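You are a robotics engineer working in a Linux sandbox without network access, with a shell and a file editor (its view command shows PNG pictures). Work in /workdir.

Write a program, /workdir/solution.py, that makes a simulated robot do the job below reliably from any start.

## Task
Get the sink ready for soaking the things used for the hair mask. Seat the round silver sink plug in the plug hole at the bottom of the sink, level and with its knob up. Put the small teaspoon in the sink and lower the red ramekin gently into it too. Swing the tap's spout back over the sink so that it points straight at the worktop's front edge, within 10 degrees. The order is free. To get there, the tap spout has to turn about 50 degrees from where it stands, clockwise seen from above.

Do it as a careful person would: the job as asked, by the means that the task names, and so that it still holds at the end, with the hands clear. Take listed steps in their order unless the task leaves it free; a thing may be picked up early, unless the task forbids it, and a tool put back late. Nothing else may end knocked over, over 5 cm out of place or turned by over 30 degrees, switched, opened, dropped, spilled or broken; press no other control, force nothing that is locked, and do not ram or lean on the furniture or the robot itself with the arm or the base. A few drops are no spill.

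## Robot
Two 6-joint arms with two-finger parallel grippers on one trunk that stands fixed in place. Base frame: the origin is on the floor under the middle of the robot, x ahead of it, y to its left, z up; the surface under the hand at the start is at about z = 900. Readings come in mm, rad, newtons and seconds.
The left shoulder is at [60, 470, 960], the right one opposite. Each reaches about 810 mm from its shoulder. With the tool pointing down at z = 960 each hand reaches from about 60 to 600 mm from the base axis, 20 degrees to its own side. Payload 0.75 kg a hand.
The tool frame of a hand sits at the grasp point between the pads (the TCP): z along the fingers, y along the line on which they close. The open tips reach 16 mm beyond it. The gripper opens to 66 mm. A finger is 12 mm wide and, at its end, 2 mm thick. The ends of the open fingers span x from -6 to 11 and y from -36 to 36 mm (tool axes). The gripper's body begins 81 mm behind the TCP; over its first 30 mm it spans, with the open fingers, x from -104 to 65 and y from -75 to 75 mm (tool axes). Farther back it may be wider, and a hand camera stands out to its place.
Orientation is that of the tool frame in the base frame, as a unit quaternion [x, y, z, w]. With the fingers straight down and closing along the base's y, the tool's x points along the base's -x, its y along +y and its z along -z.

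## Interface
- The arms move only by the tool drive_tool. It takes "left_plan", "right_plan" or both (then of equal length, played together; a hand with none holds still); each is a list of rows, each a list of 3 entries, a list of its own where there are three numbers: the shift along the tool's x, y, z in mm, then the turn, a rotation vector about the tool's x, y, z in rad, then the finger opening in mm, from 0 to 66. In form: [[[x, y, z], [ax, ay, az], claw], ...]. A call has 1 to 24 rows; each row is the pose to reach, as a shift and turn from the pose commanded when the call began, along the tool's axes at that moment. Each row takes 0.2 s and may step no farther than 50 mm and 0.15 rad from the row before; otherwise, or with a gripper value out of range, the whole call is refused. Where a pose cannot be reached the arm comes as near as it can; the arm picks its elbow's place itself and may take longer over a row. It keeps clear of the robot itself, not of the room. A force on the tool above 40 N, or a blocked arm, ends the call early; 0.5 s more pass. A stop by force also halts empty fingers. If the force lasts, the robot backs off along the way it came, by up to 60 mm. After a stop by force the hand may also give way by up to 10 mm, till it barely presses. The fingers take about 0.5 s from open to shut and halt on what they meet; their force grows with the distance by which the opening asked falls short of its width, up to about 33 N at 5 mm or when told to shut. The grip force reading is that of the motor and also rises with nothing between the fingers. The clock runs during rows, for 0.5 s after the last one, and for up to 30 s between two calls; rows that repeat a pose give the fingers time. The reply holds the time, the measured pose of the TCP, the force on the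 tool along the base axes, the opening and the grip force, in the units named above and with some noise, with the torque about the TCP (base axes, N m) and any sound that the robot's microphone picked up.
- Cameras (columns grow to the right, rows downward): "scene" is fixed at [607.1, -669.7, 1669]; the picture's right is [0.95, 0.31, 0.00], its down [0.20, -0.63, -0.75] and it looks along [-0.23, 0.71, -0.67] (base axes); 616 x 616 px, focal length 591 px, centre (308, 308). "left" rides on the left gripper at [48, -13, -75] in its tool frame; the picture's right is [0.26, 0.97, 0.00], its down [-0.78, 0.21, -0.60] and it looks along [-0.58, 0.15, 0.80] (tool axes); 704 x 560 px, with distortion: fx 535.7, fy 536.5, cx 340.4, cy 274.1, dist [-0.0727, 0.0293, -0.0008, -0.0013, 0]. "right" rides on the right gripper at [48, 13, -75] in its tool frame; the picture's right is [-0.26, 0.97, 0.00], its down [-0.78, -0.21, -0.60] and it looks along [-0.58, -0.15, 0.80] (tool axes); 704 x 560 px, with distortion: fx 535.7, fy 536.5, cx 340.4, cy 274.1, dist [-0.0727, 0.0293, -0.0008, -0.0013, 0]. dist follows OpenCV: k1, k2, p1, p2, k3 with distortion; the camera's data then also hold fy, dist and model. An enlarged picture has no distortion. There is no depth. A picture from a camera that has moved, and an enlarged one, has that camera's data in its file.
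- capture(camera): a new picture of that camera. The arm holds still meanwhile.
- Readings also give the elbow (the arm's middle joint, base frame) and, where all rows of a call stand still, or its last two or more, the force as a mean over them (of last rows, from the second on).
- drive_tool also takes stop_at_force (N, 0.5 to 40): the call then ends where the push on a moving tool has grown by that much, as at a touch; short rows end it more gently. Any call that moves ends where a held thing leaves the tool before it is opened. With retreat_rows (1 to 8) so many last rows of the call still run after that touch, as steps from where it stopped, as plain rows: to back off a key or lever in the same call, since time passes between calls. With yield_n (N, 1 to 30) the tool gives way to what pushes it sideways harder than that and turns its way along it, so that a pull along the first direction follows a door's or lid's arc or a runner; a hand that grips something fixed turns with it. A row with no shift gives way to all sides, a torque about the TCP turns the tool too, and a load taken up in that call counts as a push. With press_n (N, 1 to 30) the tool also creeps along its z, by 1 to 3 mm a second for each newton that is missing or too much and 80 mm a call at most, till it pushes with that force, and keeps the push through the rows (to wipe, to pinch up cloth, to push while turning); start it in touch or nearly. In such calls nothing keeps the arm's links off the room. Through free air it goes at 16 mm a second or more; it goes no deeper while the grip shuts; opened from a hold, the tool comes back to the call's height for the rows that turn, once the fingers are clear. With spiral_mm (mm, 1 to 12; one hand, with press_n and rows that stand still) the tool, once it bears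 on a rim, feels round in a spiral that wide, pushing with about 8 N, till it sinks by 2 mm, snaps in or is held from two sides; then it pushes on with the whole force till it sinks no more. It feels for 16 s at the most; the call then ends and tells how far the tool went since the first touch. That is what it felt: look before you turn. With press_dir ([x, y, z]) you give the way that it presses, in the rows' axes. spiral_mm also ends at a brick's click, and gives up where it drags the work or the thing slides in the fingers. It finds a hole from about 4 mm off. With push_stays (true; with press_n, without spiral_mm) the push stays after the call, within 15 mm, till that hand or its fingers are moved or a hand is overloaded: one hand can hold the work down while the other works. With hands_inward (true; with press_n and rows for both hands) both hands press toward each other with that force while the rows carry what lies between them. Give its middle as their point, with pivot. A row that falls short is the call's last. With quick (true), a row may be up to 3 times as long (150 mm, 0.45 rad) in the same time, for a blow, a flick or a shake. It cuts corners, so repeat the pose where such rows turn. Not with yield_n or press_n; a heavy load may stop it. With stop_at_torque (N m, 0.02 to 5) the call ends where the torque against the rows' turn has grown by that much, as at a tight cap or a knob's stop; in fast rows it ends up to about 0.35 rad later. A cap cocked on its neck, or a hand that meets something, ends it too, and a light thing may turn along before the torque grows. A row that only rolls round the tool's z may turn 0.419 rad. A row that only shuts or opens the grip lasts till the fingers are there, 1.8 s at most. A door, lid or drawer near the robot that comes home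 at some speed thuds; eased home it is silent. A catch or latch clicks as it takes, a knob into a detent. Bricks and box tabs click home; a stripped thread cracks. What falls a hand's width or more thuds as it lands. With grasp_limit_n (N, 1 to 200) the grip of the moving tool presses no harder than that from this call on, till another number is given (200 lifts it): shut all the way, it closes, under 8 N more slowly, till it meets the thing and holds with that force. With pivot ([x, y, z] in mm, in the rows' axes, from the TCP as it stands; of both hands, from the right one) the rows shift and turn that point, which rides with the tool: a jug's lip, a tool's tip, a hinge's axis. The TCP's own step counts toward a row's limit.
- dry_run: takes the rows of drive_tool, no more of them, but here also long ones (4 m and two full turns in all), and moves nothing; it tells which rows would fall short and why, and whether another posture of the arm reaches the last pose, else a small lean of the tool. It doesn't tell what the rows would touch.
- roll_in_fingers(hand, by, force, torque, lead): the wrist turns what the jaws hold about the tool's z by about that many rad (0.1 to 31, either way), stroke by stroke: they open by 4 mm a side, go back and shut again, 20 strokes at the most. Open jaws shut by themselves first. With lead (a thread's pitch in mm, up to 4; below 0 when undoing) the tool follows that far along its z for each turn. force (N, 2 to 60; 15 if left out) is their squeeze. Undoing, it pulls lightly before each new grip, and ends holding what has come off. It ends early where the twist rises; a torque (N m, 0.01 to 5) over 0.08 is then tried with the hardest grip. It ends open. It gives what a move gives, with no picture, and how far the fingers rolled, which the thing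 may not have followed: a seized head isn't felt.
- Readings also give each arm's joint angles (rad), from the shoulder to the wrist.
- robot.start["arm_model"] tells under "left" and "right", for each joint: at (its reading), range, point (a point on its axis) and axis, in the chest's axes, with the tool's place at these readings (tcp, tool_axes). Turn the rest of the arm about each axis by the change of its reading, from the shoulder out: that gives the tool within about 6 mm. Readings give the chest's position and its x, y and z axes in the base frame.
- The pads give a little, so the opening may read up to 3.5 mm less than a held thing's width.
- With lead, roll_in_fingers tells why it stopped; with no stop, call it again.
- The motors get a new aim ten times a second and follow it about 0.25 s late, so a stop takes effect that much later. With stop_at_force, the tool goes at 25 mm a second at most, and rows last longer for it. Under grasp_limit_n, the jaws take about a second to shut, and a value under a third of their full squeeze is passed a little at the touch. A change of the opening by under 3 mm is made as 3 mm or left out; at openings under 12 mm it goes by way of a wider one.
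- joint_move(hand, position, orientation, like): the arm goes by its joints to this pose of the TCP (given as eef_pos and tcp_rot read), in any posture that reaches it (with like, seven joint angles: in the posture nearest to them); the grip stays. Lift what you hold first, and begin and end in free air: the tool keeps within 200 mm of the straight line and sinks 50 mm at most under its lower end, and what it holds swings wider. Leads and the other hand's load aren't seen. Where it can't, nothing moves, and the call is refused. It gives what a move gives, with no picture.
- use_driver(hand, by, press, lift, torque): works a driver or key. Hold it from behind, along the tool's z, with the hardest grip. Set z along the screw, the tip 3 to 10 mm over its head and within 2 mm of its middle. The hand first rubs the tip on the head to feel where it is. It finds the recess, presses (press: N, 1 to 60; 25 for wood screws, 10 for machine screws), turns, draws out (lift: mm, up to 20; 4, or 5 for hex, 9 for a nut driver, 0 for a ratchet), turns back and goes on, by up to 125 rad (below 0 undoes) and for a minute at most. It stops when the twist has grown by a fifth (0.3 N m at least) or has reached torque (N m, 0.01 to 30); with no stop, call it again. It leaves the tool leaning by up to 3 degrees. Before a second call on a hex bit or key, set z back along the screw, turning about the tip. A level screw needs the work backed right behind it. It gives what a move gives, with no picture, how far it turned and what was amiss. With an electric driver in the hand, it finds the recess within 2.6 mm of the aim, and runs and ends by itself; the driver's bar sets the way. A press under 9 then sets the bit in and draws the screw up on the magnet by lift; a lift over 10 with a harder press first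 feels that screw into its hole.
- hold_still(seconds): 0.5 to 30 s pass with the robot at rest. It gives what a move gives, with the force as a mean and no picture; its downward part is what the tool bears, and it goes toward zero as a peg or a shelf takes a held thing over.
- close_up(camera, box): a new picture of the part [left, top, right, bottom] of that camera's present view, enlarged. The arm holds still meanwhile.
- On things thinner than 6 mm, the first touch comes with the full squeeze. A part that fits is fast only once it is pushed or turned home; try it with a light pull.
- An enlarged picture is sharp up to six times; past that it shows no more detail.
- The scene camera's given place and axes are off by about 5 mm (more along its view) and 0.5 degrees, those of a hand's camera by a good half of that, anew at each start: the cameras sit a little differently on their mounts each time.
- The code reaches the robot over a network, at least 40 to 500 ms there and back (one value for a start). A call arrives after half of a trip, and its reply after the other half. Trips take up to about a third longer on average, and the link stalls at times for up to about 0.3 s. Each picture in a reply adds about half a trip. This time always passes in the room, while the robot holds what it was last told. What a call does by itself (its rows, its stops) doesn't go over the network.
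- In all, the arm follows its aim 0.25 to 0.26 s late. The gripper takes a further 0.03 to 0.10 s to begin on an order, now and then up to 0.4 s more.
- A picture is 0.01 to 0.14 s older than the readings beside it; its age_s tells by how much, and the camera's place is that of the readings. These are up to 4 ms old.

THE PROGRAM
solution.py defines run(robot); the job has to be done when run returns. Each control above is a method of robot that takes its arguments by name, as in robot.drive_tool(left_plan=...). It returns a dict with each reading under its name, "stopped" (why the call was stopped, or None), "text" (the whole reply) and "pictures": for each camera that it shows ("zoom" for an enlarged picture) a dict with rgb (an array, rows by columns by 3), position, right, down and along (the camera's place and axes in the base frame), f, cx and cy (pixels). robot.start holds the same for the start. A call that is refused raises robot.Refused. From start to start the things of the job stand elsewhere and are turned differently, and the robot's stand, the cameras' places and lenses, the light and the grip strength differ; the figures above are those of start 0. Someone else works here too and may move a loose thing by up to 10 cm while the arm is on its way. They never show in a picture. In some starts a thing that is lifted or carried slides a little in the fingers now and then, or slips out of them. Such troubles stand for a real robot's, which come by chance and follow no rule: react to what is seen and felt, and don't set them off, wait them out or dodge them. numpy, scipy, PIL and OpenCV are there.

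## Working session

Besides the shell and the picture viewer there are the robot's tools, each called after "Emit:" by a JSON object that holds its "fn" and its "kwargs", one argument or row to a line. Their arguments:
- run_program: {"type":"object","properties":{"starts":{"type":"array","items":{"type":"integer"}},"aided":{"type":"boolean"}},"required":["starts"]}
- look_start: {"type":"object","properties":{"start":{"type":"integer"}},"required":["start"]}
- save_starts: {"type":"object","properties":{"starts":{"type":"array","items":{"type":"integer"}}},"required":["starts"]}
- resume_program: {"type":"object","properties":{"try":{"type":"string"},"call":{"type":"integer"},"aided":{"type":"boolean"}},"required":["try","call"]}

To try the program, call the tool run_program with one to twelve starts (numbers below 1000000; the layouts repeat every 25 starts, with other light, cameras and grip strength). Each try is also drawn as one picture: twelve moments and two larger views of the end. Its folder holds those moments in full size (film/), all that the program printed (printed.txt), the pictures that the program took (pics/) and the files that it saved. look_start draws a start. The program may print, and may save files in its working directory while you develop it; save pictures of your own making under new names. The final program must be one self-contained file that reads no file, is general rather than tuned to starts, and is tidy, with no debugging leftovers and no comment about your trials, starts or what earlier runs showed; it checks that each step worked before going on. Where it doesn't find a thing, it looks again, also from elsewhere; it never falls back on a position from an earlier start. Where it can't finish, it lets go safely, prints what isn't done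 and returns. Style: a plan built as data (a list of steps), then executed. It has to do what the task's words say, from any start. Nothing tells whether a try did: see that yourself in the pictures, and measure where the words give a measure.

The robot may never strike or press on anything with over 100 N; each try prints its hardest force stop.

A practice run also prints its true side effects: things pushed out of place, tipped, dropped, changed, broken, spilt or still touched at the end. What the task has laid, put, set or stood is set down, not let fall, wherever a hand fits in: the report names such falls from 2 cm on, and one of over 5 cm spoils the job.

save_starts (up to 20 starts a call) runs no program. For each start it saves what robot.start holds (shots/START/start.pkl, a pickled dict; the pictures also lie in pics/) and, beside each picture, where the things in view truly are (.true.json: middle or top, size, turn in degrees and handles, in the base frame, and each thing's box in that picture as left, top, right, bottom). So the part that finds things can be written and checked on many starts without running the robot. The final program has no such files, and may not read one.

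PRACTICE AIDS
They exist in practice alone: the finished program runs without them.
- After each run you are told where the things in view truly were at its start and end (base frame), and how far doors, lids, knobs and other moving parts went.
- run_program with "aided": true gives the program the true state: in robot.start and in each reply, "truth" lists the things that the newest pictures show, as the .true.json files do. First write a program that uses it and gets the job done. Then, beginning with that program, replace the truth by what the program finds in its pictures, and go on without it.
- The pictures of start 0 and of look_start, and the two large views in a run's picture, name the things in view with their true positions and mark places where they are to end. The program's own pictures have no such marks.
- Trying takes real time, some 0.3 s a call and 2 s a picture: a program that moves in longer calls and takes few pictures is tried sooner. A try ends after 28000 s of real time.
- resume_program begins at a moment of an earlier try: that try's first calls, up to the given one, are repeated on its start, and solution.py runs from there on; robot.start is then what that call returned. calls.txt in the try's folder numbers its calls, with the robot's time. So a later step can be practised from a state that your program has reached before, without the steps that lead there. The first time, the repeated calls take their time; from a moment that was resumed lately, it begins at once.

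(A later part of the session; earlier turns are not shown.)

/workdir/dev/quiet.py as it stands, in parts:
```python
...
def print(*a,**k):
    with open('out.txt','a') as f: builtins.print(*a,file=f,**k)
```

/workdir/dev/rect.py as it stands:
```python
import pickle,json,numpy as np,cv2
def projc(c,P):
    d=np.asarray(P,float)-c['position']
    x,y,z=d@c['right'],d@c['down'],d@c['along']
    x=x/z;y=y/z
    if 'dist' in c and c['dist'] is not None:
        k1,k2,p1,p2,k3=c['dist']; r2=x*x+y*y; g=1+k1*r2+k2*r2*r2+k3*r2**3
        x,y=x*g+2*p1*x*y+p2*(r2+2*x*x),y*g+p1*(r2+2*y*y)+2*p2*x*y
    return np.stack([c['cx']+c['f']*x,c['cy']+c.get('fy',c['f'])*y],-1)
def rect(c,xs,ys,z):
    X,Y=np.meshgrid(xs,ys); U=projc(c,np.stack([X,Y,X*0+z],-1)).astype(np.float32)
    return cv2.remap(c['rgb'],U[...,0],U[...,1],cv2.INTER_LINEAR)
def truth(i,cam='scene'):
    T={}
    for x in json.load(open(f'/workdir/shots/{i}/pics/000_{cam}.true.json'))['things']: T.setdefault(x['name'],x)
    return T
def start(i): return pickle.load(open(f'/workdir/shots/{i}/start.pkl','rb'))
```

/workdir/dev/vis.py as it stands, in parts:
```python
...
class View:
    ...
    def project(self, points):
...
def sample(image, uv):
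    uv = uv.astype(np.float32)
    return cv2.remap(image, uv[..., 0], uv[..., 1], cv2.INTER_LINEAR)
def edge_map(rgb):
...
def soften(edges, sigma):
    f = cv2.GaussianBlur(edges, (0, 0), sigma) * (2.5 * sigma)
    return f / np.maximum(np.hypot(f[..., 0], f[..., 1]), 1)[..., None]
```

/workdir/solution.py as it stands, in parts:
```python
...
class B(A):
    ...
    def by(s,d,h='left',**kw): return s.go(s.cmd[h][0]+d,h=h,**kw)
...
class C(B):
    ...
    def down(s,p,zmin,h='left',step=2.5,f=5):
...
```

View /tmp/a.png

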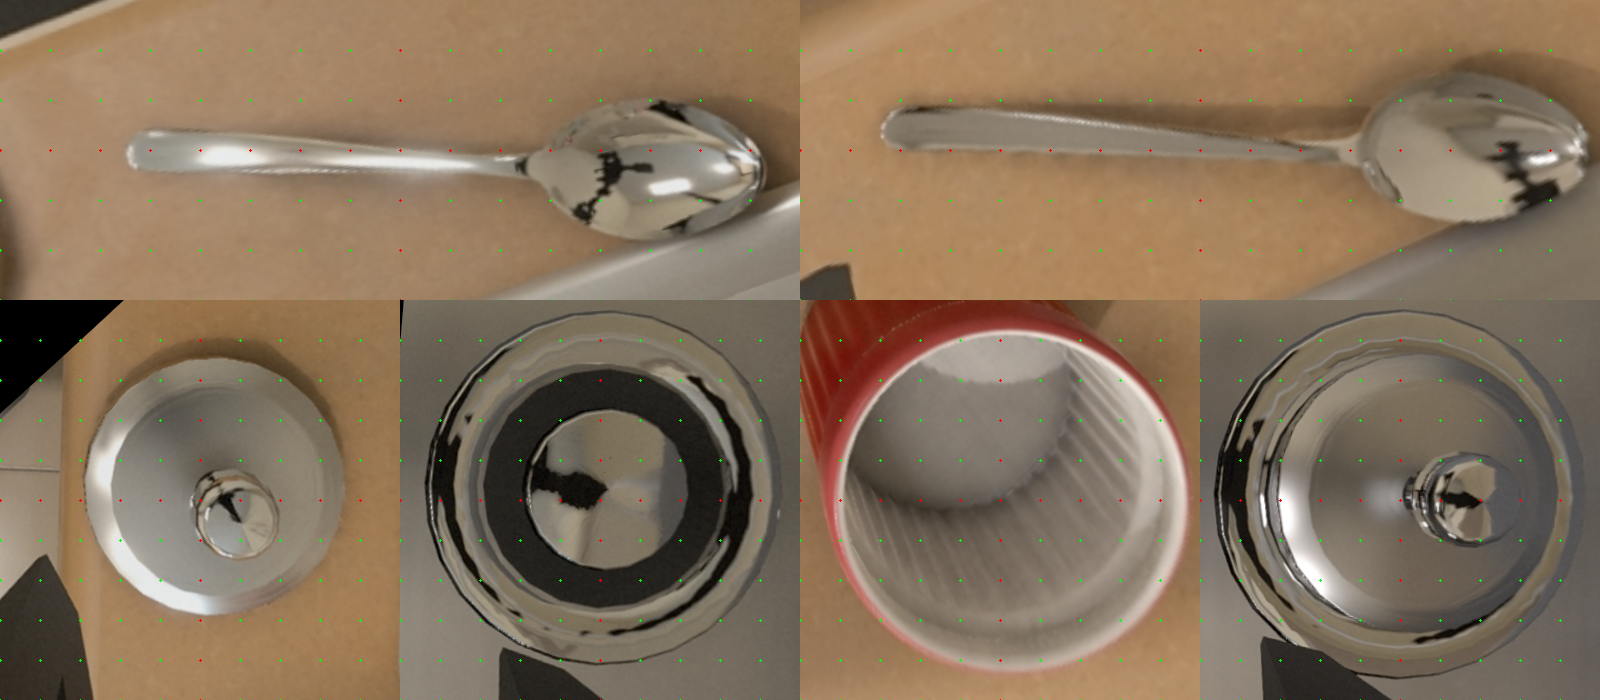

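```bash
cd /workdir && cat >> dev/vis.py <<'E'

def outline(points, closed=False, count=60, girth=0.0):
    """Rows of point, tangent and sideways offset, evenly along a polyline."""
    points = np.array(points, float)
    if closed:
        points = np.vstack([points, points[:1]])
    along = np.r_[0, np.cumsum(np.linalg.norm(np.diff(points, axis=0), axis=1))]
    at = lambda s: np.stack([np.interp(s, along, c) for c in points.T], 1)
    s = (np.arange(count) + 0.5) / count * along[-1]
    tangent = at(s + 1) - at(s - 1)
    tangent /= np.linalg.norm(tangent, axis=1, keepdims=True)
    return np.c_[at(s), tangent, np.full(count, girth)]
def ring(radius, height, count=60):
    a = np.linspace(0, 2 * np.pi, 120, endpoint=False)
    return outline(np.c_[radius * np.cos(a), radius * np.sin(a), np.full(120, height)], True, count)
def mirrored(half, count):
    half = np.array(half, float)
    return outline(np.vstack([half, half[::-1] * [1, -1, 1]]), True, count)
def turns(poses):
    return (Rot.from_rotvec(poses[:, 3:6] * [1, 1, 0]) * Rot.from_rotvec(poses[:, 3:6] * [0, 0, 1])).as_matrix()
def trace(view, shape, poses):
    R = turns(poses).transpose(0, 2, 1)
    points = shape[:, :3] @ R + poses[:, None, :3]
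    uv = view.project(points)
    t = view.project(points + shape[:, 3:6] @ R) - uv
    t /= np.linalg.norm(t, axis=2, keepdims=True) + 1e-9
    normal = t[..., ::-1] * [1, -1]
    depth = np.maximum((points - view.eye) @ view.axes[:, 2], 1)
    return uv + normal * (shape[:, 6] * view.focal[0] / depth)[..., None], normal
def field(view, sigma):
    if sigma not in view.fields:
        if 'raw' not in view.fields: view.fields['raw'] = edge_map(view.rgb) * view.clear[..., None]
        view.fields[sigma] = np.dstack([soften(view.fields['raw'], sigma), view.clear])
    return view.fields[sigma]
def agreement(view, shape, poses, sigma, least=0.45):
    uv, n = trace(view, shape, poses)
    f = sample(field(view, sigma), uv)
    hit = (f[..., 0] * (n[..., 0] ** 2 - n[..., 1] ** 2) + f[..., 1] * 2 * n[..., 0] * n[..., 1]) * f[..., 2]
    return hit.mean(1) / np.maximum(f[..., 2].mean(1), least)
def refine(view, shape, pose, spread, prior, least=0.45):
    """spread, prior: (across, along the sight line, tilt, yaw)"""
    rng = np.random.default_rng(0)
    sight = (pose[:3] - view.eye); reach = np.linalg.norm(sight); sight /= reach
    basis = np.eye(6)
    basis[:3, :3] = np.linalg.svd(sight[None])[2][[1, 2, 0]]
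    six = lambda s: np.array([s[0], s[0], s[1], s[2], s[2], s[3]], float) + 1e-6
    mean, cov = np.zeros(6), np.diag(six(spread) ** 2)
    for sigma in (5, 5, 3, 3, 3, 2, 2, 2, 1.2, 1.2, 1.2, 1.2):
        d = mean + rng.standard_normal((300, 6)) @ np.linalg.cholesky(cov).T
        value = agreement(view, shape, pose + d @ basis, sigma, least) - 0.01 * ((d / six(prior)) ** 2).sum(1)
        best = d[np.argsort(-value)[:30]]
        cov = 0.35 * cov + 0.65 * (best - mean).T @ (best - mean) / 30
        mean = best.mean(0)
    pose = pose + mean @ basis
    return pose, float(agreement(view, shape, pose[None], 2, least)[0])
def top_view(view, middle, half, res):
    xs, ys = (middle[k] + np.arange(-half[k], half[k] + res, res) for k in (0, 1))
    X, Y = np.meshgrid(xs, ys)
    uv = view.project(np.dstack([X, Y, np.full_like(X, middle[2])]))
    shrink = res * view.focal[0] / np.linalg.norm(middle - view.eye)
    source = cv2.GaussianBlur(view.rgb, (0, 0), shrink / 3) if shrink > 1.5 else view.rgb
    return sample(source, uv), cv2.erode(sample(view.clear, uv), np.ones((5, 5))) > 0.99, xs, ys
def candidates(view, shape, height, middle, half, yaws=(0,), scales=(0.94, 1, 1.06), count=4, res=1.25, least=0.45):
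    size = np.abs(shape[:, :2]).max() * 1.1 + 3
    k = int(size / res) + 1
    image, valid, xs, ys = top_view(view, np.array([middle[0], middle[1], middle[2] + height]), np.array(half) + k * res, res)
    f = soften(edge_map(image) * valid[..., None].astype(np.float32), 1.5)
    f = np.dstack([f * valid[..., None], valid]).astype(np.float32)
    H, W = len(ys) - 2 * k, len(xs) - 2 * k
    best, choice = np.full((H, W), -1.0), np.zeros((H, W, 2))
    for yaw in yaws:
        c, s = np.cos(yaw), np.sin(yaw)
        spin = np.array([[c, s], [-s, c]])
        t = shape[:, 3:5] @ spin
        angle = 2 * np.arctan2(t[:, 1], t[:, 0])
        for scale in scales:
            hit, seen = np.zeros((H, W), np.float32), np.zeros((H, W), np.float32)
            for (i, j), a in zip(np.round(shape[:, :2] @ spin * scale / res).astype(int) + k, angle):
                part = f[j:j + H, i:i + W]
                hit -= part[..., 0] * np.float32(np.cos(a)) + part[..., 1] * np.float32(np.sin(a)); seen += part[..., 2]
            value = hit / np.maximum(seen, max(least, 0.6) * len(shape))
            choice[value > best] = yaw, scale
            best = np.maximum(best, value)
    found = []
    for _ in range(count):
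        j, i = np.unravel_index(best.argmax(), best.shape)
        yaw, scale = choice[j, i]
        point = view.eye + (np.array([xs[i + k], ys[j + k], middle[2] + height]) - view.eye) / scale
        found.append((np.array([point[0], point[1], point[2] - height, 0, 0, yaw]), best[j, i]))
        cv2.circle(best, (int(i), int(j)), int(10 / res), -1, -1)
    return found
E
cat > dev/t1.py <<'E'
import sys; sys.path.insert(0,'/workdir/dev')
from rect import *; from vis import *
import time
np.set_printoptions(precision=1,suppress=True,linewidth=200)
FING={-1:[(19.7,-14.4),(8.8,16.5),(0.1,16.5),(-1.7,.5)],1:[(14.6,-4),(8.4,16.5),(-1,17),(-4.7,2.4)]}
def calib(views,hand):
    sg=1 if hand=='left' else -1
    g=cv2.GaussianBlur(np.log(np.max([v.rgb.astype(np.float32).mean(2) for v in views],0)+15),(0,0),1.0)
    v=views[0]; p,R=v.tool
    sh=np.vstack([outline([(x,s*sg*33,z) for x,z in (FING[s] if s<0 else FING[s][::-1])],count=50) for s in FING])
    P=sh[:,:3]@R.T+p; uv=v.project(P); t=v.project(P+sh[:,3:6]@R.T)-uv; n=t[:,::-1]*[1,-1]/np.linalg.norm(t,axis=1,keepdims=True)*sg
    best=np.zeros(3)
    for step,w in((.8,4),(.3,2),(.1,1.5)):
        D=best+step*(np.indices((19,19,19)).reshape(3,-1).T-9)
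        uv=v.project(P-(D@R.T)[:,None]); sc=np.tanh((sample(g,uv+n*w)-sample(g,uv-n*w))/.4).mean(1); best=D[sc.argmax()]
    return best,sc.max()
def mask(v,op):
    p,R=v.tool
    for s in(-1,1):
        o=op/2-1
        for pts in ([(-2,o,18),(10,o,18),(10,o+4,18),(-2,o+4,18),(33,o,-45),(-14,o,-45),(-14,o+26,-45),(30,o+20,-45)],[(33,o+1,-45),(29,o+1,-40),(29,o+30,-40),(10,o+30,-40),(10,o+1,-40)]):
            uv=v.project((np.array(pts)*[1,s,1])@R.T+p); cv2.fillConvexPoly(v.clear,cv2.convexHull(uv.astype(np.int32)),0)
def load(run):
    s,log=pickle.load(open(f'/workdir/runs/{run}/log.pkl','rb')); last=s; out={}
    for t,r in log:
        if 'left_eef_pos' in r: last=r
        if 'left' in r['pictures']:
            v=View(r['pictures']['left']); v.tool=(np.array(last['left_eef_pos']),Rot.from_quat(last['left_tcp_rot']).as_matrix()); v.op=last['left_opening']; out[t]=v
    d,sc=calib([out[k] for k in('drain0','plug0','plug1','spoon0')],'left')
    for v in out.values(): v.eye=v.eye+v.tool[1]@d; mask(v,v.op)
    T={x['name']:x for x in reversed(s['truth']) if not(x['name']=='ramekin' and x['centre'][1]<-290)}
    print(run,'mount',d,round(float(sc),2)); return out,T,s,log
RUNS=['005_start0','006_start3','006_start13','006_start18','006_start19']
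def draw(v,shape,pose):
    im=(255*(v.rgb/255.)**.7).astype(np.uint8); im[v.clear<.5]//=2; im[v.clear<.5,2]+=50
    for u in trace(v,shape,pose[None])[0][0]: cv2.circle(im,(int(u[0]),int(u[1])),2,(0,255,0),-1)
    return im
def mont(ims,cols,w,f='/tmp/a.png'):
    ims=[cv2.resize(i,(w,int(w*.8)),interpolation=cv2.INTER_AREA) for i in ims]
    while len(ims)%cols: ims.append(ims[0]*0)
    cv2.imwrite(f,np.vstack([np.hstack(ims[k:k+cols]) for k in range(0,len(ims),cols)])[...,::-1])
if __name__=='__main__':
  for run in RUNS:
    V,T,s,log=load(run); hole=np.array(T['tap spout']['pivot'])-[205,0,262]
    for name,sh,h,tags,P in(('plug',ring(33,4),4,['plug0','plug1','plug2','plug3'],np.array(T['plug']['centre'])-[0,0,13]),('drain',np.vstack([ring(44,1),ring(30,1),ring(20,1)]),1,['drain0','drain1','drain2'],hole),('ram',ring(42.5,45),45,['ram0','ram1','ram2'],np.array(T['ramekin']['centre'])-[0,0,23])):
        o=[]
        for t in tags:
            v=V[t]; c=candidates(v,sh,h,P,(30,30),count=2); pose,sc=max((refine(v,sh,p,(1.5,5,.03,0),(10,10,.05,1e-6)) for p,_ in c),key=lambda x:x[1])
            o.append(f'd{np.linalg.norm(v.eye-P):.0f} {pose[:3]-P} {sc:.2f}')
        print('  ',name,' | '.join(o))
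E
time python3 dev/t1.py
```

```text
005_start0 mount [ 3.1 -2.1 -5.8] 0.77
   plug d278 [2.4 4.4 3.8] 0.91 | d190 [1.4 3.8 2.9] 0.93 | d143 [1.3 2.7 1.8] 0.92 | d119 [0.7 2.7 1.3] 0.91
   drain d461 [-2.   6.1  8.7] 0.96 | d282 [-2.4  3.2  6.5] 0.96 | d183 [-2.2  1.8  4.4] 0.95
   ram d310 [ 6.1 -3.1 -7.8] 0.98 | d193 [1.1 3.  1.2] 0.95 | d156 [ 3.3 -1.4 -3.5] 0.95
006_start3 mount [2.7 0.6 1.9] 0.6
   plug d270 [  6.  -10.9   8. ] 0.92 | d182 [ 1.3 -8.7  4.5] 0.90 | d136 [-1.7 -8.2  2.4] 0.92 | d114 [-2.8 -6.8  2.4] 0.90
   drain d453 [13.9  4.6 25.3] 0.95 | d277 [ 7.3  0.9 13.4] 0.96 | d177 [ 3.8 -1.1  7.1] 0.95
   ram d295 [ 3.3 -9.7 12.9] 0.96 | d188 [  1.9 -13.1   6.7] 0.97 | d154 [  1.1 -11.6   6.2] 0.97
006_start13 mount [ 2.8 -0.8 -7.3] 0.79
   plug d283 [-3.1 -5.   8.6] 0.94 | d192 [-3.3 -4.3  5.3] 0.93 | d146 [-3.4 -4.3  3.7] 0.91 | d122 [-3.5 -3.5  3.2] 0.92
   drain d463 [-3.1 -2.7 17.7] 0.97 | d286 [-0.6 -1.7  9.6] 0.97 | d185 [-0.9 -1.2  4.8] 0.95
   ram d306 [-6.  -2.2 12. ] 0.99 | d200 [-3.5 -4.9  5.6] 0.98 | d164 [-1.7 -4.1  5.1] 0.85
006_start18 mount [-0.4 -0.6  0.3] 0.82
   plug d273 [1.6 4.2 6.2] 0.85 | d181 [0.8 2.4 3.9] 0.80 | d135 [  6.5  -6.5 -12. ] 0.54 | d112 [0.3 0.7 2.6] 0.76
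   drain d452 [-6.5  7.7 15.9] 0.95 | d274 [-3.8  3.2  8.4] 0.98 | d176 [-2.6  0.8  4.6] 0.95
   ram d293 [-0.4 -0.4  1.2] 0.98 | d186 [ 1.3 -0.8  0.7] 0.97 | d157 [0.9 1.7 4.4] 0.81
006_start19 mount [-3.3  0.8 -1.5] 0.72
   plug d267 [-5.7  8.2  3.5] 0.92 | d183 [-3.1  7.1  2.9] 0.90 | d136 [-1.8  6.6  2.8] 0.90 | d113 [-1.1  6.6  2.2] 0.86
   drain d454 [-14.4   1.    4.8] 0.96 | d277 [-7.5  2.5  5.1] 0.96 | d177 [-4.7  3.2  3.4] 0.95
   ram d296 [-0.7  3.3 -6.5] 0.99 | d176 [ 0.8  6.6 -1.8] 0.96 | d145 [ 2.   3.8 -1.6] 0.94
real	0m13.450s
user	0m10.327s
sys	0m1.357s
```

```bash
cd /workdir
cat > /tmp/a.py <<'E'
import sys; sys.path.insert(0,'/workdir/dev')
from t1 import *
D=[load(r) for r in RUNS]
F=[]
for V,T,s,log in D:
    P=np.array(T['plug']['centre'])-[0,0,13]
    for t in ['plug0','plug1','plug2','plug3']:
        v=V[t]; sh=ring(34,4); c=candidates(v,sh,4,P,(30,30),count=2); pose,sc=max((refine(v,sh,p,(1.5,5,.03,0),(10,10,.05,1e-6)) for p,_ in c),key=lambda x:x[1])
        if sc>.75: F.append((v,pose))
def scan(F,rs,zs):
    S=np.array([[np.mean([agreement(v,ring(r,z),p[None],2)[0] for v,p in F]) for z in zs] for r in rs]); i,j=np.unravel_index(S.argmax(),S.shape); print(rs[i],zs[j],S.max().round(2))
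scan(F,np.arange(25,31,.5),np.arange(4,13,.5)); scan(F,np.arange(8,12,.5),np.arange(16,29,.5))
F=[]
for V,T,s,log in D:
    hole=np.array(T['tap spout']['pivot'])-[205,0,262]
    for t in ['drain1','drain2']:
        v=V[t]; sh=np.vstack([ring(45,1),ring(31,1),ring(20.5,1)]); c=candidates(v,sh,1,hole,(30,30),count=1); pose,sc=refine(v,sh,c[0][0],(1.5,5,.03,0),(10,10,.05,1e-6)); F.append((v,pose))
scan(F,np.arange(43,47,.25),np.arange(-2,4,.5)); scan(F,np.arange(29,33,.25),np.arange(-2,4,.5)); scan(F,np.arange(19,22,.25),np.arange(-2,4,.5))
half=np.array([(-70,1.5,2),(-66,4.2,2.5),(-40,4.3,5),(-10,3.2,8),(10,2.3,10),(22,2.3,10),(27,6,9),(33,11.5,9),(45,14.5,9),(58,11.5,10),(66,6.5,10.5),(70,1.5,11)],float)
F=[]
for V,T,s,log in D:
    t=T['teaspoon']; P=np.array(t['centre'])*[1,1,0]+[0,0,900]
    for tag in ['spoon0','spoon1','spoon2']:
        v=V[tag]; sh=mirrored(half,120); c=candidates(v,sh,7,P,(30,30),yaws=np.radians(t['yaw']+np.arange(-9,10,3)),count=1)
        F.append([v,c[0][0],P])
for it in range(3):
    for f in F: f[1],sc=refine(f[0],mirrored(half,120),f[1],(1.5,4,.02,.02),(10,10,.04,.1))
    tot=lambda h:np.mean([agreement(v,mirrored(h,200),p[None],2)[0] for v,p,_ in F])
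    b=tot(half)
    for rep in range(4):
      for i in range(len(half)):
        for k in range(3):
          if k==0 and i in(0,len(half)-1): continue
          for d in(-.3,.3):
            h=half.copy(); h[i,k]+=d*(1,1,2)[k]; x=tot(h)
            if x>b: b,half=x,h
    print(b)
print(half.round(1).tolist())
for v,p,P in F: print(p[:3]-P,np.degrees(p[3:5]),agreement(v,mirrored(half,120),p[None],2).round(2)*100,end=';')
E
time python3 /tmp/a.py
```

```text
005_start0 mount [ 3.1 -2.1 -5.8] 0.77
006_start3 mount [2.7 0.6 1.9] 0.6
006_start13 mount [ 2.8 -0.8 -7.3] 0.79
006_start18 mount [-0.4 -0.6  0.3] 0.82
006_start19 mount [-3.3  0.8 -1.5] 0.72
27.5 6.5 0.69
9.5 24.0 0.85
45.75 -0.5 0.98
31.0 0.0 0.96
20.5 1.5 0.96
0.8306671334751705
0.8439413449987505
0.84745536149095
[[-70.0, 1.5, 2.6], [-66.9, 4.2, 2.5], [-42.1, 4.3, 2.6], [-12.4, 2.9, 7.4], [10.3, 1.4, 11.8], [22.9, 2.3, 10.0], [26.7, 4.8, 10.2], [33.3, 11.5, 9.6], [44.7, 14.8, 9.0], [58.9, 11.5, 8.8], [66.6, 6.8, 10.5], [70.0, 2.4, 11.0]]
[-1.5  5.6 13.9] [-1.5  1.3] [83.];[  0.5  -4.  -15. ] [-0.  -1.7] [76.];[ 2.8 -0.8 -6.6] [-0.3  2.9] [89.];[ 9.3 -6.6 11. ] [1.6 0.2] [89.];[10.5 -1.   7.2] [ 0.5 -1.8] [85.];[ 3.7 -8.4 -6.5] [-3.5 -3.1] [90.];[ 1.  -5.2  7.1] [2.6 0.2] [87.];[ 5.1 -0.   8.5] [ 0.5 -0. ] [87.];[ 1.4 -4.  -1.2] [-1.5 -2.3] [92.];[-0.4  5.9  3.6] [1.6 0.2] [86.];[ 1.1 -0.7  6. ] [ 2.3 -2. ] [84.];[  2.1  10.2 -10.7] [ 2.4 -1.1] [78.];[-9.7  6.4  6.1] [0.3 3.3] [85.];[-4.2  1.8  1.6] [-1.4  3.4] [84.];[  2.6  -4.4 -14.2] [-4.5 -0. ] [81.];
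real	0m20.432s
user	0m17.227s
sys	0m2.099s
```

```bash
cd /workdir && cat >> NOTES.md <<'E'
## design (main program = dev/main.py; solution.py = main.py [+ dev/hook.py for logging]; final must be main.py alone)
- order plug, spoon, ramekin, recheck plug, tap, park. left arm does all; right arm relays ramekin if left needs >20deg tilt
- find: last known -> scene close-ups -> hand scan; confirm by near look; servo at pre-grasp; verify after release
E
cat > dev/main.py <<'E'
"""Get the sink ready for soaking: plug in its hole, teaspoon and red ramekin in the
sink, spout pointing at the worktop's front edge.

Things are found by laying their outlines over the edges in a picture. The hand
cameras measure them relative to the fingers, and touch tells when they are set down.
Lengths are in mm and angles in rad. A pose is [x, y, z, tilt x, tilt y, yaw].
"""
import itertools
from dataclasses import dataclass

import cv2
import numpy as np
from scipy.spatial.transform import Rotation

rad = np.radians
UP = np.array([0.0, 0.0, 1.0])

WORKTOP_Z = 900.0
TRAVEL_Z = WORKTOP_Z + 90       # the empty hand passes over everything on the worktop
OPEN = 66.0
HAND_LENGTH = 200.0             # from the wrist to the TCP
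WRIST_REACH = 590.0             # from the shoulder, with the elbow still a little bent

# The sink, measured from its plug hole: x towards the tap, y to the left.
SINK_DEPTH = 170.0
FLANGE = (-255, 250, -265, 265)
BOWL = (-213, 153, -225, 225)
FLOOR = (-205, 145, -217, 217)
FRONT_EDGE = -350.0
TAP_PIVOT = np.array([205.0, 0.0, 0.0])
SPOUT_RADIUS = 190.0
SPOUT_GRIP_Z = 410.0
SPOUT_TURN = rad(50)            # as the task gives it

PLUG_SEATED = 4.0               # a plug farther than this from the hole's middle is set again
PLUG_ACCEPTED = 8.0
SPOUT_STRAIGHT = rad(5)

# The gripper in its tool frame: the edges of the fingertips (x, z) and the hull of its body.
NEAR_FINGER = [(19.7, -14.4), (8.8, 16.5), (0.1, 16.5), (-1.7, 0.5)]
FAR_FINGER = [(-4.7, 2.4), (-1.0, 17.0), (8.4, 16.5), (14.6, -4.0)]
FINGER_PARTS = [
    [(-2, 0, 18), (10, 0, 18), (10, 4, 18), (-2, 4, 18),
     (33, 0, -45), (-14, 0, -45), (-14, 26, -45), (30, 20, -45)],
    [(33, 1, -45), (29, 1, -40), (29, 30, -40), (10, 30, -40), (10, 1, -40)],
]
HULL = np.array([(x, s * y, z) for s in (-1, 1) for x, y, z in [
    (4, 37, 16), (-15, 55, -50), (30, 55, -50), (-20, 75, -81), (35, 75, -81), (67, 25, -80),
    (-104, 22, -95), (-120, 22, -130), (-85, 22, -148), (-30, 30, -200), (30, 30, -200)]], float)


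class Setback(Exception):
    """A move or a check failed; the step may be tried again."""


class Slipped(Setback):
    """The held thing left the fingers."""


# ---------------------------------------------------------------- geometry

def about_z(angle):
    return Rotation.from_rotvec(angle * UP).as_matrix()


def pointing(yaw, tilt=0.0):
    """The tool's axes: fingers down, then raised by tilt towards the heading yaw."""
    return about_z(yaw) @ Rotation.from_rotvec([0, -tilt, 0]).as_matrix() @ np.diag([-1.0, 1.0, -1.0])


def wrap(angle):
    return (angle + np.pi) % (2 * np.pi) - np.pi


def bearing(vector):
    return np.arctan2(vector[1], vector[0])


def apart(a, b):
    """The distance seen from above."""
    return float(np.hypot(a[0] - b[0], a[1] - b[1]))


def level_pose(point, yaw=0.0):
    return np.r_[point, 0.0, 0.0, yaw]


def at_height(point, z):
    return np.array([point[0], point[1], z])


def outline(points, count, closed=False, girth=0.0):
    """Rows of point, tangent and sideways offset, spaced evenly along a polyline."""
    points = np.array(points, float)
    if closed:
        points = np.vstack([points, points[:1]])
    along = np.r_[0, np.cumsum(np.linalg.norm(np.diff(points, axis=0), axis=1))]

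    def at(s):
        return np.stack([np.interp(s, along, column) for column in points.T], 1)

    s = (np.arange(count) + 0.5) / count * along[-1]
    tangent = at(s + 1) - at(s - 1)
    tangent /= np.linalg.norm(tangent, axis=1, keepdims=True)
    return np.c_[at(s), tangent, np.full(count, girth)]


def ring(radius, z, count):
    a = np.linspace(0, 2 * np.pi, 120, endpoint=False)
    return outline(np.c_[radius * np.cos(a), radius * np.sin(a), np.full(len(a), z)], count, True)


def frame(box, z, count):
    x0, x1, y0, y1 = box
    return outline([(x0, y0, z), (x1, y0, z), (x1, y1, z), (x0, y1, z)], count, True)


SINK_OUTLINE = np.vstack([frame(FLANGE, SINK_DEPTH + 2, 100), frame(BOWL, SINK_DEPTH + 2, 80)])
DRAIN_RIM = ring(45.5, 0, 70)
DRAIN_OUTLINE = np.vstack([DRAIN_RIM, ring(31, 0, 50), ring(20.5, 1.5, 40)])
SPOON_SIDE = np.array([(-70, 1.5, 2.5), (-67, 4.2, 2.5), (-42, 4.3, 3.5), (-12, 3, 7.5), (10, 2, 11),
                       (23, 2.3, 10), (27, 5, 10), (33, 11.5, 9.5), (45, 14.7, 9), (59, 11.5, 9),
                       (66.5, 6.8, 10.5), (70, 2.3, 11)])
SPOON_OUTLINE = outline(np.vstack([SPOON_SIDE, SPOON_SIDE[::-1] * [1, -1, 1]]), 110, True)
SPOUT_AXIS = np.array([(0, 0, 280)]
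                      + [(95 - 95 * np.cos(a), 0, 435 + 95 * np.sin(a)) for a in np.linspace(0, np.pi, 25)]
                      + [(SPOUT_RADIUS, 0, 385)])
SPOUT_OUTLINE = np.vstack([outline(SPOUT_AXIS, 70, girth=girth) for girth in (-11.5, 11.5)]
                          + [outline([(SPOUT_RADIUS, -9, 385), (SPOUT_RADIUS, 9, 385)], 6)])


@dataclass(frozen=True, eq=False)
class Thing:
    name: str
    outline: np.ndarray     # what is matched in a picture, from the middle of its foot
    contour: np.ndarray     # its most marked, nearly flat part, for the wide search
    footprint: tuple        # circles (x, radius) that cover it
    height: float
    grip_point: tuple       # where the thing's foot lies from the fingertips, for a level left hand
    grip_width: tuple       # the openings that tell a good hold
    grip_gap: float         # the opening just before the grip
    hover: float            # how far before the grip the hand takes its close look
    spot: tuple = (0, 0)    # its place in the sink, if that is free
    is_round: bool = True
    is_red: bool = False


PLUG = Thing("plug", np.vstack([ring(34, 3.5, 70), ring(27.5, 6, 30), ring(9.5, 23.5, 30)]),
             ring(34, 3.5, 60), ((0, 34),), 27, (0, 0, -12), (15, 24), OPEN, 32)
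SPOON = Thing("teaspoon", SPOON_OUTLINE, SPOON_OUTLINE[::2], ((-60, 12), (-25, 12), (15, 12), (50, 22)),
              14, (2, 0, 0), (2.5, 12), 24, 32, spot=(-75, 125), is_round=False)
RAMEKIN = Thing("red ramekin", ring(42.5, 45, 80), ring(42.5, 45, 60), ((0, 45),), 46, (0, -42, -21),
                (2.5, 12), 44, 42, spot=(-90, -115), is_red=True)


# ---------------------------------------------------------------- pictures

def sample(image, uv):
    uv = uv.astype(np.float32)
    return cv2.remap(image, uv[..., 0], uv[..., 1], cv2.INTER_LINEAR)


def edge_map(rgb):
    """Thin edges as vectors at twice their normal's angle, so that their polarity drops out."""
    image = cv2.GaussianBlur(np.log(rgb.astype(np.float32) + 25), (0, 0), 1.0)
    gx, gy = cv2.Sobel(image, -1, 1, 0) / 8, cv2.Sobel(image, -1, 0, 1) / 8
    a, b = (gx * gx - gy * gy).sum(2), 2 * (gx * gy).sum(2)
    energy, angle = np.hypot(a, b), 0.5 * np.arctan2(b, a)
    grid = np.dstack(np.meshgrid(np.arange(rgb.shape[1]), np.arange(rgb.shape[0])))
    step = np.dstack([np.cos(angle), np.sin(angle)])
    crest = (energy >= sample(energy, grid + step)) & (energy >= sample(energy, grid - step))
    weight = crest / (energy + 8 * np.median(energy) + 1e-4)
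    return np.dstack([a * weight, b * weight]).astype(np.float32)


def edge_field(edges, clear, blur):
    """Edges widened by blur, with the mask of what can be seen as a third layer."""
    field = cv2.GaussianBlur(edges * clear[..., None], (0, 0), blur) * (2.5 * blur)
    field *= (clear / np.maximum(np.hypot(field[..., 0], field[..., 1]), 1))[..., None]
    return np.dstack([field, clear]).astype(np.float32)


class View:
    """A picture with its camera."""

    def __init__(self, picture):
        self.rgb = np.ascontiguousarray(picture["rgb"])
        self.eye = np.array(picture["position"], float)
        axes = np.array([picture["right"], picture["down"], picture["along"]], float).T
        self.axes = Rotation.from_matrix(axes).as_matrix()
        self.focal = np.array([picture["f"], picture.get("fy") or picture["f"]], float)
        self.centre = np.array([picture["cx"], picture["cy"]], float) - 0.5
        self.dist = np.zeros(5) if picture.get("dist") is None else np.array(picture["dist"], float)
        self.clear = np.ones(self.rgb.shape[:2], np.float32)
        self.edges, self.fields = None, {}

    def project(self, points):
        q = (points - self.eye) @ self.axes
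        x, y = (np.clip(q[..., k] / np.maximum(q[..., 2], 1.0), -2, 2) for k in (0, 1))
        k1, k2, p1, p2, k3 = self.dist
        r2 = x * x + y * y
        gain = 1 + r2 * (k1 + r2 * (k2 + r2 * k3))
        u = x * gain + 2 * p1 * x * y + p2 * (r2 + 2 * x * x)
        v = y * gain + 2 * p2 * x * y + p1 * (r2 + 2 * y * y)
        return np.stack([u, v], -1) * self.focal + self.centre

    def hide(self, points):
        """Leave out the part of the picture that these points span."""
        cv2.fillConvexPoly(self.clear, cv2.convexHull(self.project(points).astype(np.int32)), 0)
        self.fields = {}

    def trace(self, shape, poses):
        """The pixels and normals of an outline, for each pose."""
        turn = Rotation.from_rotvec(poses[:, 3:] * [1, 1, 0]) * Rotation.from_rotvec(poses[:, 3:] * UP)
        turn = turn.as_matrix().transpose(0, 2, 1)
        points = shape[:, :3] @ turn + poses[:, None, :3]
        uv = self.project(points)
        normal = (self.project(points + shape[:, 3:6] @ turn) - uv)[..., ::-1] * [1, -1]
        normal /= np.linalg.norm(normal, axis=2, keepdims=True) + 1e-9
        depth = np.maximum((points - self.eye) @ self.axes[:, 2], 1)
        return uv + normal * (shape[:, 6] * self.focal[0] / depth)[..., None], normal

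    def match(self, shape, poses, blur, least=0.45):
        """How well the edges bear out each pose, up to 1; least is the share that should show."""
        if self.edges is None:
            self.edges = edge_map(self.rgb)
        if blur not in self.fields:
            self.fields[blur] = edge_field(self.edges, self.clear, blur)
        uv, n = self.trace(shape, poses)
        f = sample(self.fields[blur], uv)
        hit = f[..., 0] * (n[..., 0] ** 2 - n[..., 1] ** 2) + f[..., 1] * 2 * n[..., 0] * n[..., 1]
        return hit.mean(1) / np.maximum(f[..., 2].mean(1), least)

    def fit(self, shape, pose, spread, least=0.45):
        """The best pose nearby and its match; spread is (across, along the sight line, tilt, yaw)."""
        rng = np.random.default_rng(0)
        basis = np.eye(6)
        basis[:3, :3] = np.linalg.svd((pose[:3] + shape[:, 2].mean() * UP - self.eye)[None])[2][[1, 2, 0]]
        spread = np.array(spread, float)[[0, 0, 1, 2, 2, 3]] + 1e-6
        mean, cov = np.zeros(6), np.diag(spread ** 2)
        for blur in (5, 5, 3, 3, 3, 2, 2, 2, 1.2, 1.2, 1.2, 1.2):
            tries = mean + rng.standard_normal((300, 6)) @ np.linalg.cholesky(cov).T
            value = self.match(shape, pose + tries @ basis, blur, least)
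            best = tries[np.argsort(0.004 * ((tries / spread) ** 2).sum(1) - value)[:30]]
            cov = 0.35 * cov + 0.65 * (best - mean).T @ (best - mean) / len(best)
            mean = best.mean(0)
        pose = pose + mean @ basis
        return pose, float(self.match(shape, pose[None], 2, least)[0])

    def search(self, shape, middle, half, yaws, scales, count, step=1.25, least=0.6):
        """The likeliest level poses of a flat outline within half (x, y) of middle."""
        height = shape[:, 2].mean()
        rim = int((np.hypot(shape[:, 0], shape[:, 1]).max() * max(scales) + 3) / step) + 1
        xs, ys = (middle[k] + step * np.arange(-int(half[k] / step) - rim, int(half[k] / step) + rim + 1)
                  for k in (0, 1))
        plane = np.dstack(np.meshgrid(xs, ys) + (np.full((len(ys), len(xs)), middle[2] + height),))
        uv = self.project(plane)
        clear = cv2.erode((sample(self.clear, uv) > 0.99).astype(np.float32), np.ones((5, 5)))
        shrink = step * self.focal[0] / np.linalg.norm(middle - self.eye)
        above = sample(cv2.GaussianBlur(self.rgb, (0, 0), max(shrink / 3, 0.3)), uv)
        layers = cv2.split(edge_field(edge_map(above), clear, 1.5))
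        rows, columns = len(ys) - 2 * rim, len(xs) - 2 * rim
        best, choice = np.full((rows, columns), -1.0), np.ones((rows, columns, 2))
        for yaw, scale in itertools.product(yaws, scales):
            turn = about_z(yaw)[:2, :2].T
            cells = np.round(shape[:, :2] @ turn * scale / step).astype(int) + rim
            hit, seen = np.zeros((2, rows, columns), np.float32)
            for (i, j), angle in zip(cells, 2 * bearing((shape[:, 3:5] @ turn).T)):
                a, b, shown = (layer[j:j + rows, i:i + columns] for layer in layers)
                hit -= a * np.float32(np.cos(angle)) + b * np.float32(np.sin(angle))
                seen += shown
            value = hit / np.maximum(seen, least * len(shape))
            choice[value > best] = yaw, scale
            best = np.maximum(best, value)
        poses = []
        for _ in range(count):
            j, i = np.unravel_index(best.argmax(), best.shape)
            yaw, scale = choice[j, i]
            point = self.eye + (plane[j + rim, i + rim] - self.eye) / scale
            poses.append(level_pose(point - height * UP, yaw))
            cv2.circle(best, (int(i), int(j)), 8, -1, -1)
        return poses

    def redness(self, pose):
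        """The share of a ramekin's outer wall, as it would stand at pose, that shows red."""
        wall = np.vstack([ring(r, z, 40) for r, z in ((44, 44), (44, 36), (43, 24), (42, 12))])
        colour = sample(self.rgb, self.trace(wall, pose[None])[0])[0].astype(float)
        return float(np.mean(colour[:, 0] > 2.3 * colour[:, 1] + 5))

    def find(self, thing, middle, half, yaws=None):
        """The best pose of a thing within half (x, y) of middle, and its match."""
        if thing.is_round:
            guesses = self.search(thing.contour, middle, half, (0,), (0.92, 0.96, 1, 1.04, 1.08), 3)
            spread = (1.5, 4, 0.03, 0)
        else:
            yaws = rad(np.arange(0, 360, 4)) if yaws is None else yaws
            guesses = self.search(thing.contour, middle, half, yaws, (1,), 3, least=0.5)
            spread = (2, 2, 0.03, 0.03)
        fits = [self.fit(thing.outline, guess, spread) for guess in guesses]
        return max(((pose, 0.0 if thing.is_red and self.redness(pose) < 0.1 else value)
                    for pose, value in fits), key=lambda found: found[1])


# ---------------------------------------------------------------- one arm

class Hand:
    """An arm with its gripper and camera. `at` and `axes` are read; `aim` is commanded."""

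    def __init__(self, robot, side):
        self.robot, self.side = robot, side
        self.sign = 1 if side == "left" else -1
        self.shoulder = np.add(robot.start["chest position"], robot.start["arm_model"][side]["point"][1])
        self.read(robot.start)
        self.home = self.aim = (self.at, self.axes)
        self.gap = OPEN
        self.holding = False
        self.brightest, self.camera_shift, self.looks = 0, np.zeros(3), 0

    def read(self, reply):
        self.at = np.array(reply[f"{self.side}_eef_pos"], float)
        self.axes = Rotation.from_quat(reply[f"{self.side}_tcp_rot"]).as_matrix()
        self.force = np.array(reply[f"{self.side}_wrist_force"], float)
        self.opening = reply[f"{self.side}_opening"]

    def heading(self, point):
        return bearing(point - self.shoulder)

    def reaches(self, point, axes):
        return np.linalg.norm(point - HAND_LENGTH * axes[:, 2] - self.shoulder) <= WRIST_REACH

    def within_reach(self, point, axes):
        """The point, drawn in level towards the shoulder as far as is needed."""
        inward = -about_z(self.heading(point))[:, 0]
        return next(p for p in (point + d * inward for d in range(0, 600, 5)) if self.reaches(p, axes))

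    def drive(self, poses):
        """Pass through commanded poses, one a row."""
        for first in range(0, len(poses), 24):
            part = poses[first:first + 24]
            origin, axes = self.aim
            rows = [[((point - origin) @ axes).tolist(),
                     Rotation.from_matrix(axes.T @ turned).as_rotvec().tolist(), self.gap]
                    for point, turned in part]
            reply = self.robot.drive_tool(**{f"{self.side}_plan": rows})
            self.read(reply)
            self.aim = part[-1]
            if reply["stopped"]:
                self.aim = (self.at, self.axes)
                if "left the tool" not in reply["stopped"]:
                    raise Setback(reply["stopped"])
                if self.holding:
                    self.holding = False
                    raise Slipped("it slipped out of the fingers")
                self.drive(poses[first:][-1:]) if len(poses) == 1 else self.move(*poses[-1])
                return

    def move(self, point, axes=None, step=36.0):
        """Go straight to a pose, starting and ending softly."""
        origin, start = self.aim
        turn = Rotation.from_matrix(start.T @ (start if axes is None else axes)).as_rotvec()
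        rows = max(np.linalg.norm(point - origin) / step, np.linalg.norm(turn) / 0.13)
        share = np.linspace(0, 1, int(np.ceil(1.5 * rows + 1e-6)) + 1)[1:]
        self.drive([(origin + s * (point - origin), start @ Rotation.from_rotvec(s * turn).as_matrix())
                    for s in share * share * (3 - 2 * share)])

    def nudge(self, shift, step=12.0):
        self.move(self.aim[0] + shift, step=step)

    def settle(self, point, across=1.5, height=2.5):
        """Work off what the soft joints leave between the tool and a point."""
        for _ in range(7):
            error = point - self.at
            if apart(point, self.at) <= across and abs(error[2]) <= height:
                return
            self.nudge(0.8 * error * [1, 1, abs(error[2]) > height])

    def rise(self, z):
        """Go up till the tool reads this height."""
        for _ in range(5):
            if self.at[2] > z - 3:
                return
            self.move(self.within_reach(self.aim[0] + (z - self.at[2] + 3) * UP, self.aim[1]), step=14)

    def travel(self, point, axes):
        """Take the empty hand to a pose by way of the free air over the worktop."""
        if apart(point, self.at) > 60:
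            if self.at[2] < TRAVEL_Z - 15:
                self.move(self.within_reach(at_height(self.aim[0], TRAVEL_Z), self.aim[1]))
            if point[2] < TRAVEL_Z - 15:
                self.move(self.within_reach(at_height(point, TRAVEL_Z), axes), axes)
        self.move(point, axes)

    def feel_down(self, expected):
        """Step down till the tool stalls on something at about this height, then ease off."""
        heights, free = [self.at[2]], []
        for _ in range(45):
            self.nudge(-2 * UP)
            heights.append(self.at[2])
            steps = 3 if self.at[2] < expected + 8 else 4
            pushing = self.force[2] > (np.median(free) + 7 if len(free) > 1 else 18)
            stalled = len(free) > 1 and len(heights) > steps and heights[-1 - steps] - heights[-1] < 1.6
            if pushing or stalled or self.at[2] - self.aim[0][2] > 20:
                self.move(self.at, self.axes)
                return
            if self.at[2] < expected - 20:
                break
            if heights[-2] - heights[-1] > 1.2:
                free.append(self.force[2])
        raise Setback("no support was felt")

    def set_gap(self, gap):
        self.gap = gap
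        self.holding = self.holding and gap == 0
        self.drive([self.aim] * 3)

    def grip(self, widths):
        """Shut the fingers; let go again unless they halt between these widths."""
        before = self.gap
        self.set_gap(0.0)
        width = self.opening
        if not widths[0] <= width <= widths[1]:
            self.set_gap(before)
            raise Setback(f"the fingers shut to {width:.1f} mm")
        self.holding = True

    def look(self):
        """A picture from this hand, with the fingers masked and the camera placed by them."""
        view = View(self.robot.capture(camera=self.side)["pictures"][self.side])
        if self.opening > OPEN - 1 and self.looks < 6:
            self.calibrate(view)
        view.eye = view.eye + self.axes @ self.camera_shift
        for part, sign in itertools.product(FINGER_PARTS, (-1, 1)):
            corners = (np.array(part) + [0, self.opening / 2 - 1, 0]) * [1, sign, 1]
            view.hide(self.at + corners @ self.axes.T)
        return view

    def calibrate(self, view):
        """Find how the camera sits on its mount from where the dark fingertips show."""
        self.looks += 1
        self.brightest = np.maximum(self.brightest, view.rgb.astype(np.float32).mean(2))
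        light = cv2.GaussianBlur(np.log(self.brightest + 15), (0, 0), 1.0)
        tips = np.vstack([outline([(x, y * self.sign, z) for x, z in finger], 50)
                          for finger, y in ((NEAR_FINGER, -OPEN / 2), (FAR_FINGER, OPEN / 2))])
        points = self.at + tips[:, :3] @ self.axes.T
        outward = (view.project(points + tips[:, 3:6] @ self.axes.T) - view.project(points))[:, ::-1]
        outward *= [self.sign, -self.sign] / np.linalg.norm(outward, axis=1, keepdims=True)
        grid = np.array(list(itertools.product(range(-7, 8), range(-7, 8), range(-12, 13))))
        shift = np.zeros(3)
        for step, width in ((1.0, 4), (0.3, 2), (0.1, 1.5)):
            shifts = shift + step * grid
            uv = view.project(points - (shifts @ self.axes.T)[:, None])
            contrast = sample(light, uv + width * outward) - sample(light, uv - width * outward)
            shift = shifts[np.tanh(contrast / 0.4).mean(1).argmax()]
        self.camera_shift = shift

    def viewpoint(self, point, distance, axes):
        """Where the TCP stands when the camera has the point between the fingers."""
        return point - axes @ [48 - 0.5 * distance, 0, distance - 75]


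# ---------------------------------------------------------------- the sink

class Sink:
    def __init__(self, hole, yaw):
        self.hole, self.yaw = hole, yaw

    def point(self, x, y, z=0.0):
        return self.hole + about_z(self.yaw) @ [x, y, z]

    def local(self, points):
        return (points - self.hole) @ about_z(self.yaw)

    def inside(self, points, box):
        """How far points lie inside a box, seen from above."""
        x, y = self.local(points)[..., 0], self.local(points)[..., 1]
        return np.minimum(np.minimum(x - box[0], box[1] - x), np.minimum(y - box[2], box[3] - y))

    def holds(self, pose):
        return pose[2] < WORKTOP_Z - SINK_DEPTH / 2 and self.inside(pose[:3], BOWL) > 0

    def spout(self, angle, points):
        """Points of the spout when it stands this far anticlockwise from straight."""
        return self.point(*TAP_PIVOT) + points @ about_z(self.yaw + np.pi + angle).T

    def clearance(self, point, axes):
        """The gripper's least distance from the sink's walls, and from the spout on its way down."""
        hull = point + HULL @ axes.T
        walls = np.maximum(self.inside(hull, FLOOR), hull[:, 2] - WORKTOP_Z).min()
        spout = self.spout(SPOUT_TURN, SPOUT_AXIS)
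        return min(walls, np.linalg.norm((hull[:, None] - spout)[..., :2], axis=2).min() - 30)


# ---------------------------------------------------------------- the job

class Job:
    def __init__(self, robot):
        self.robot = robot
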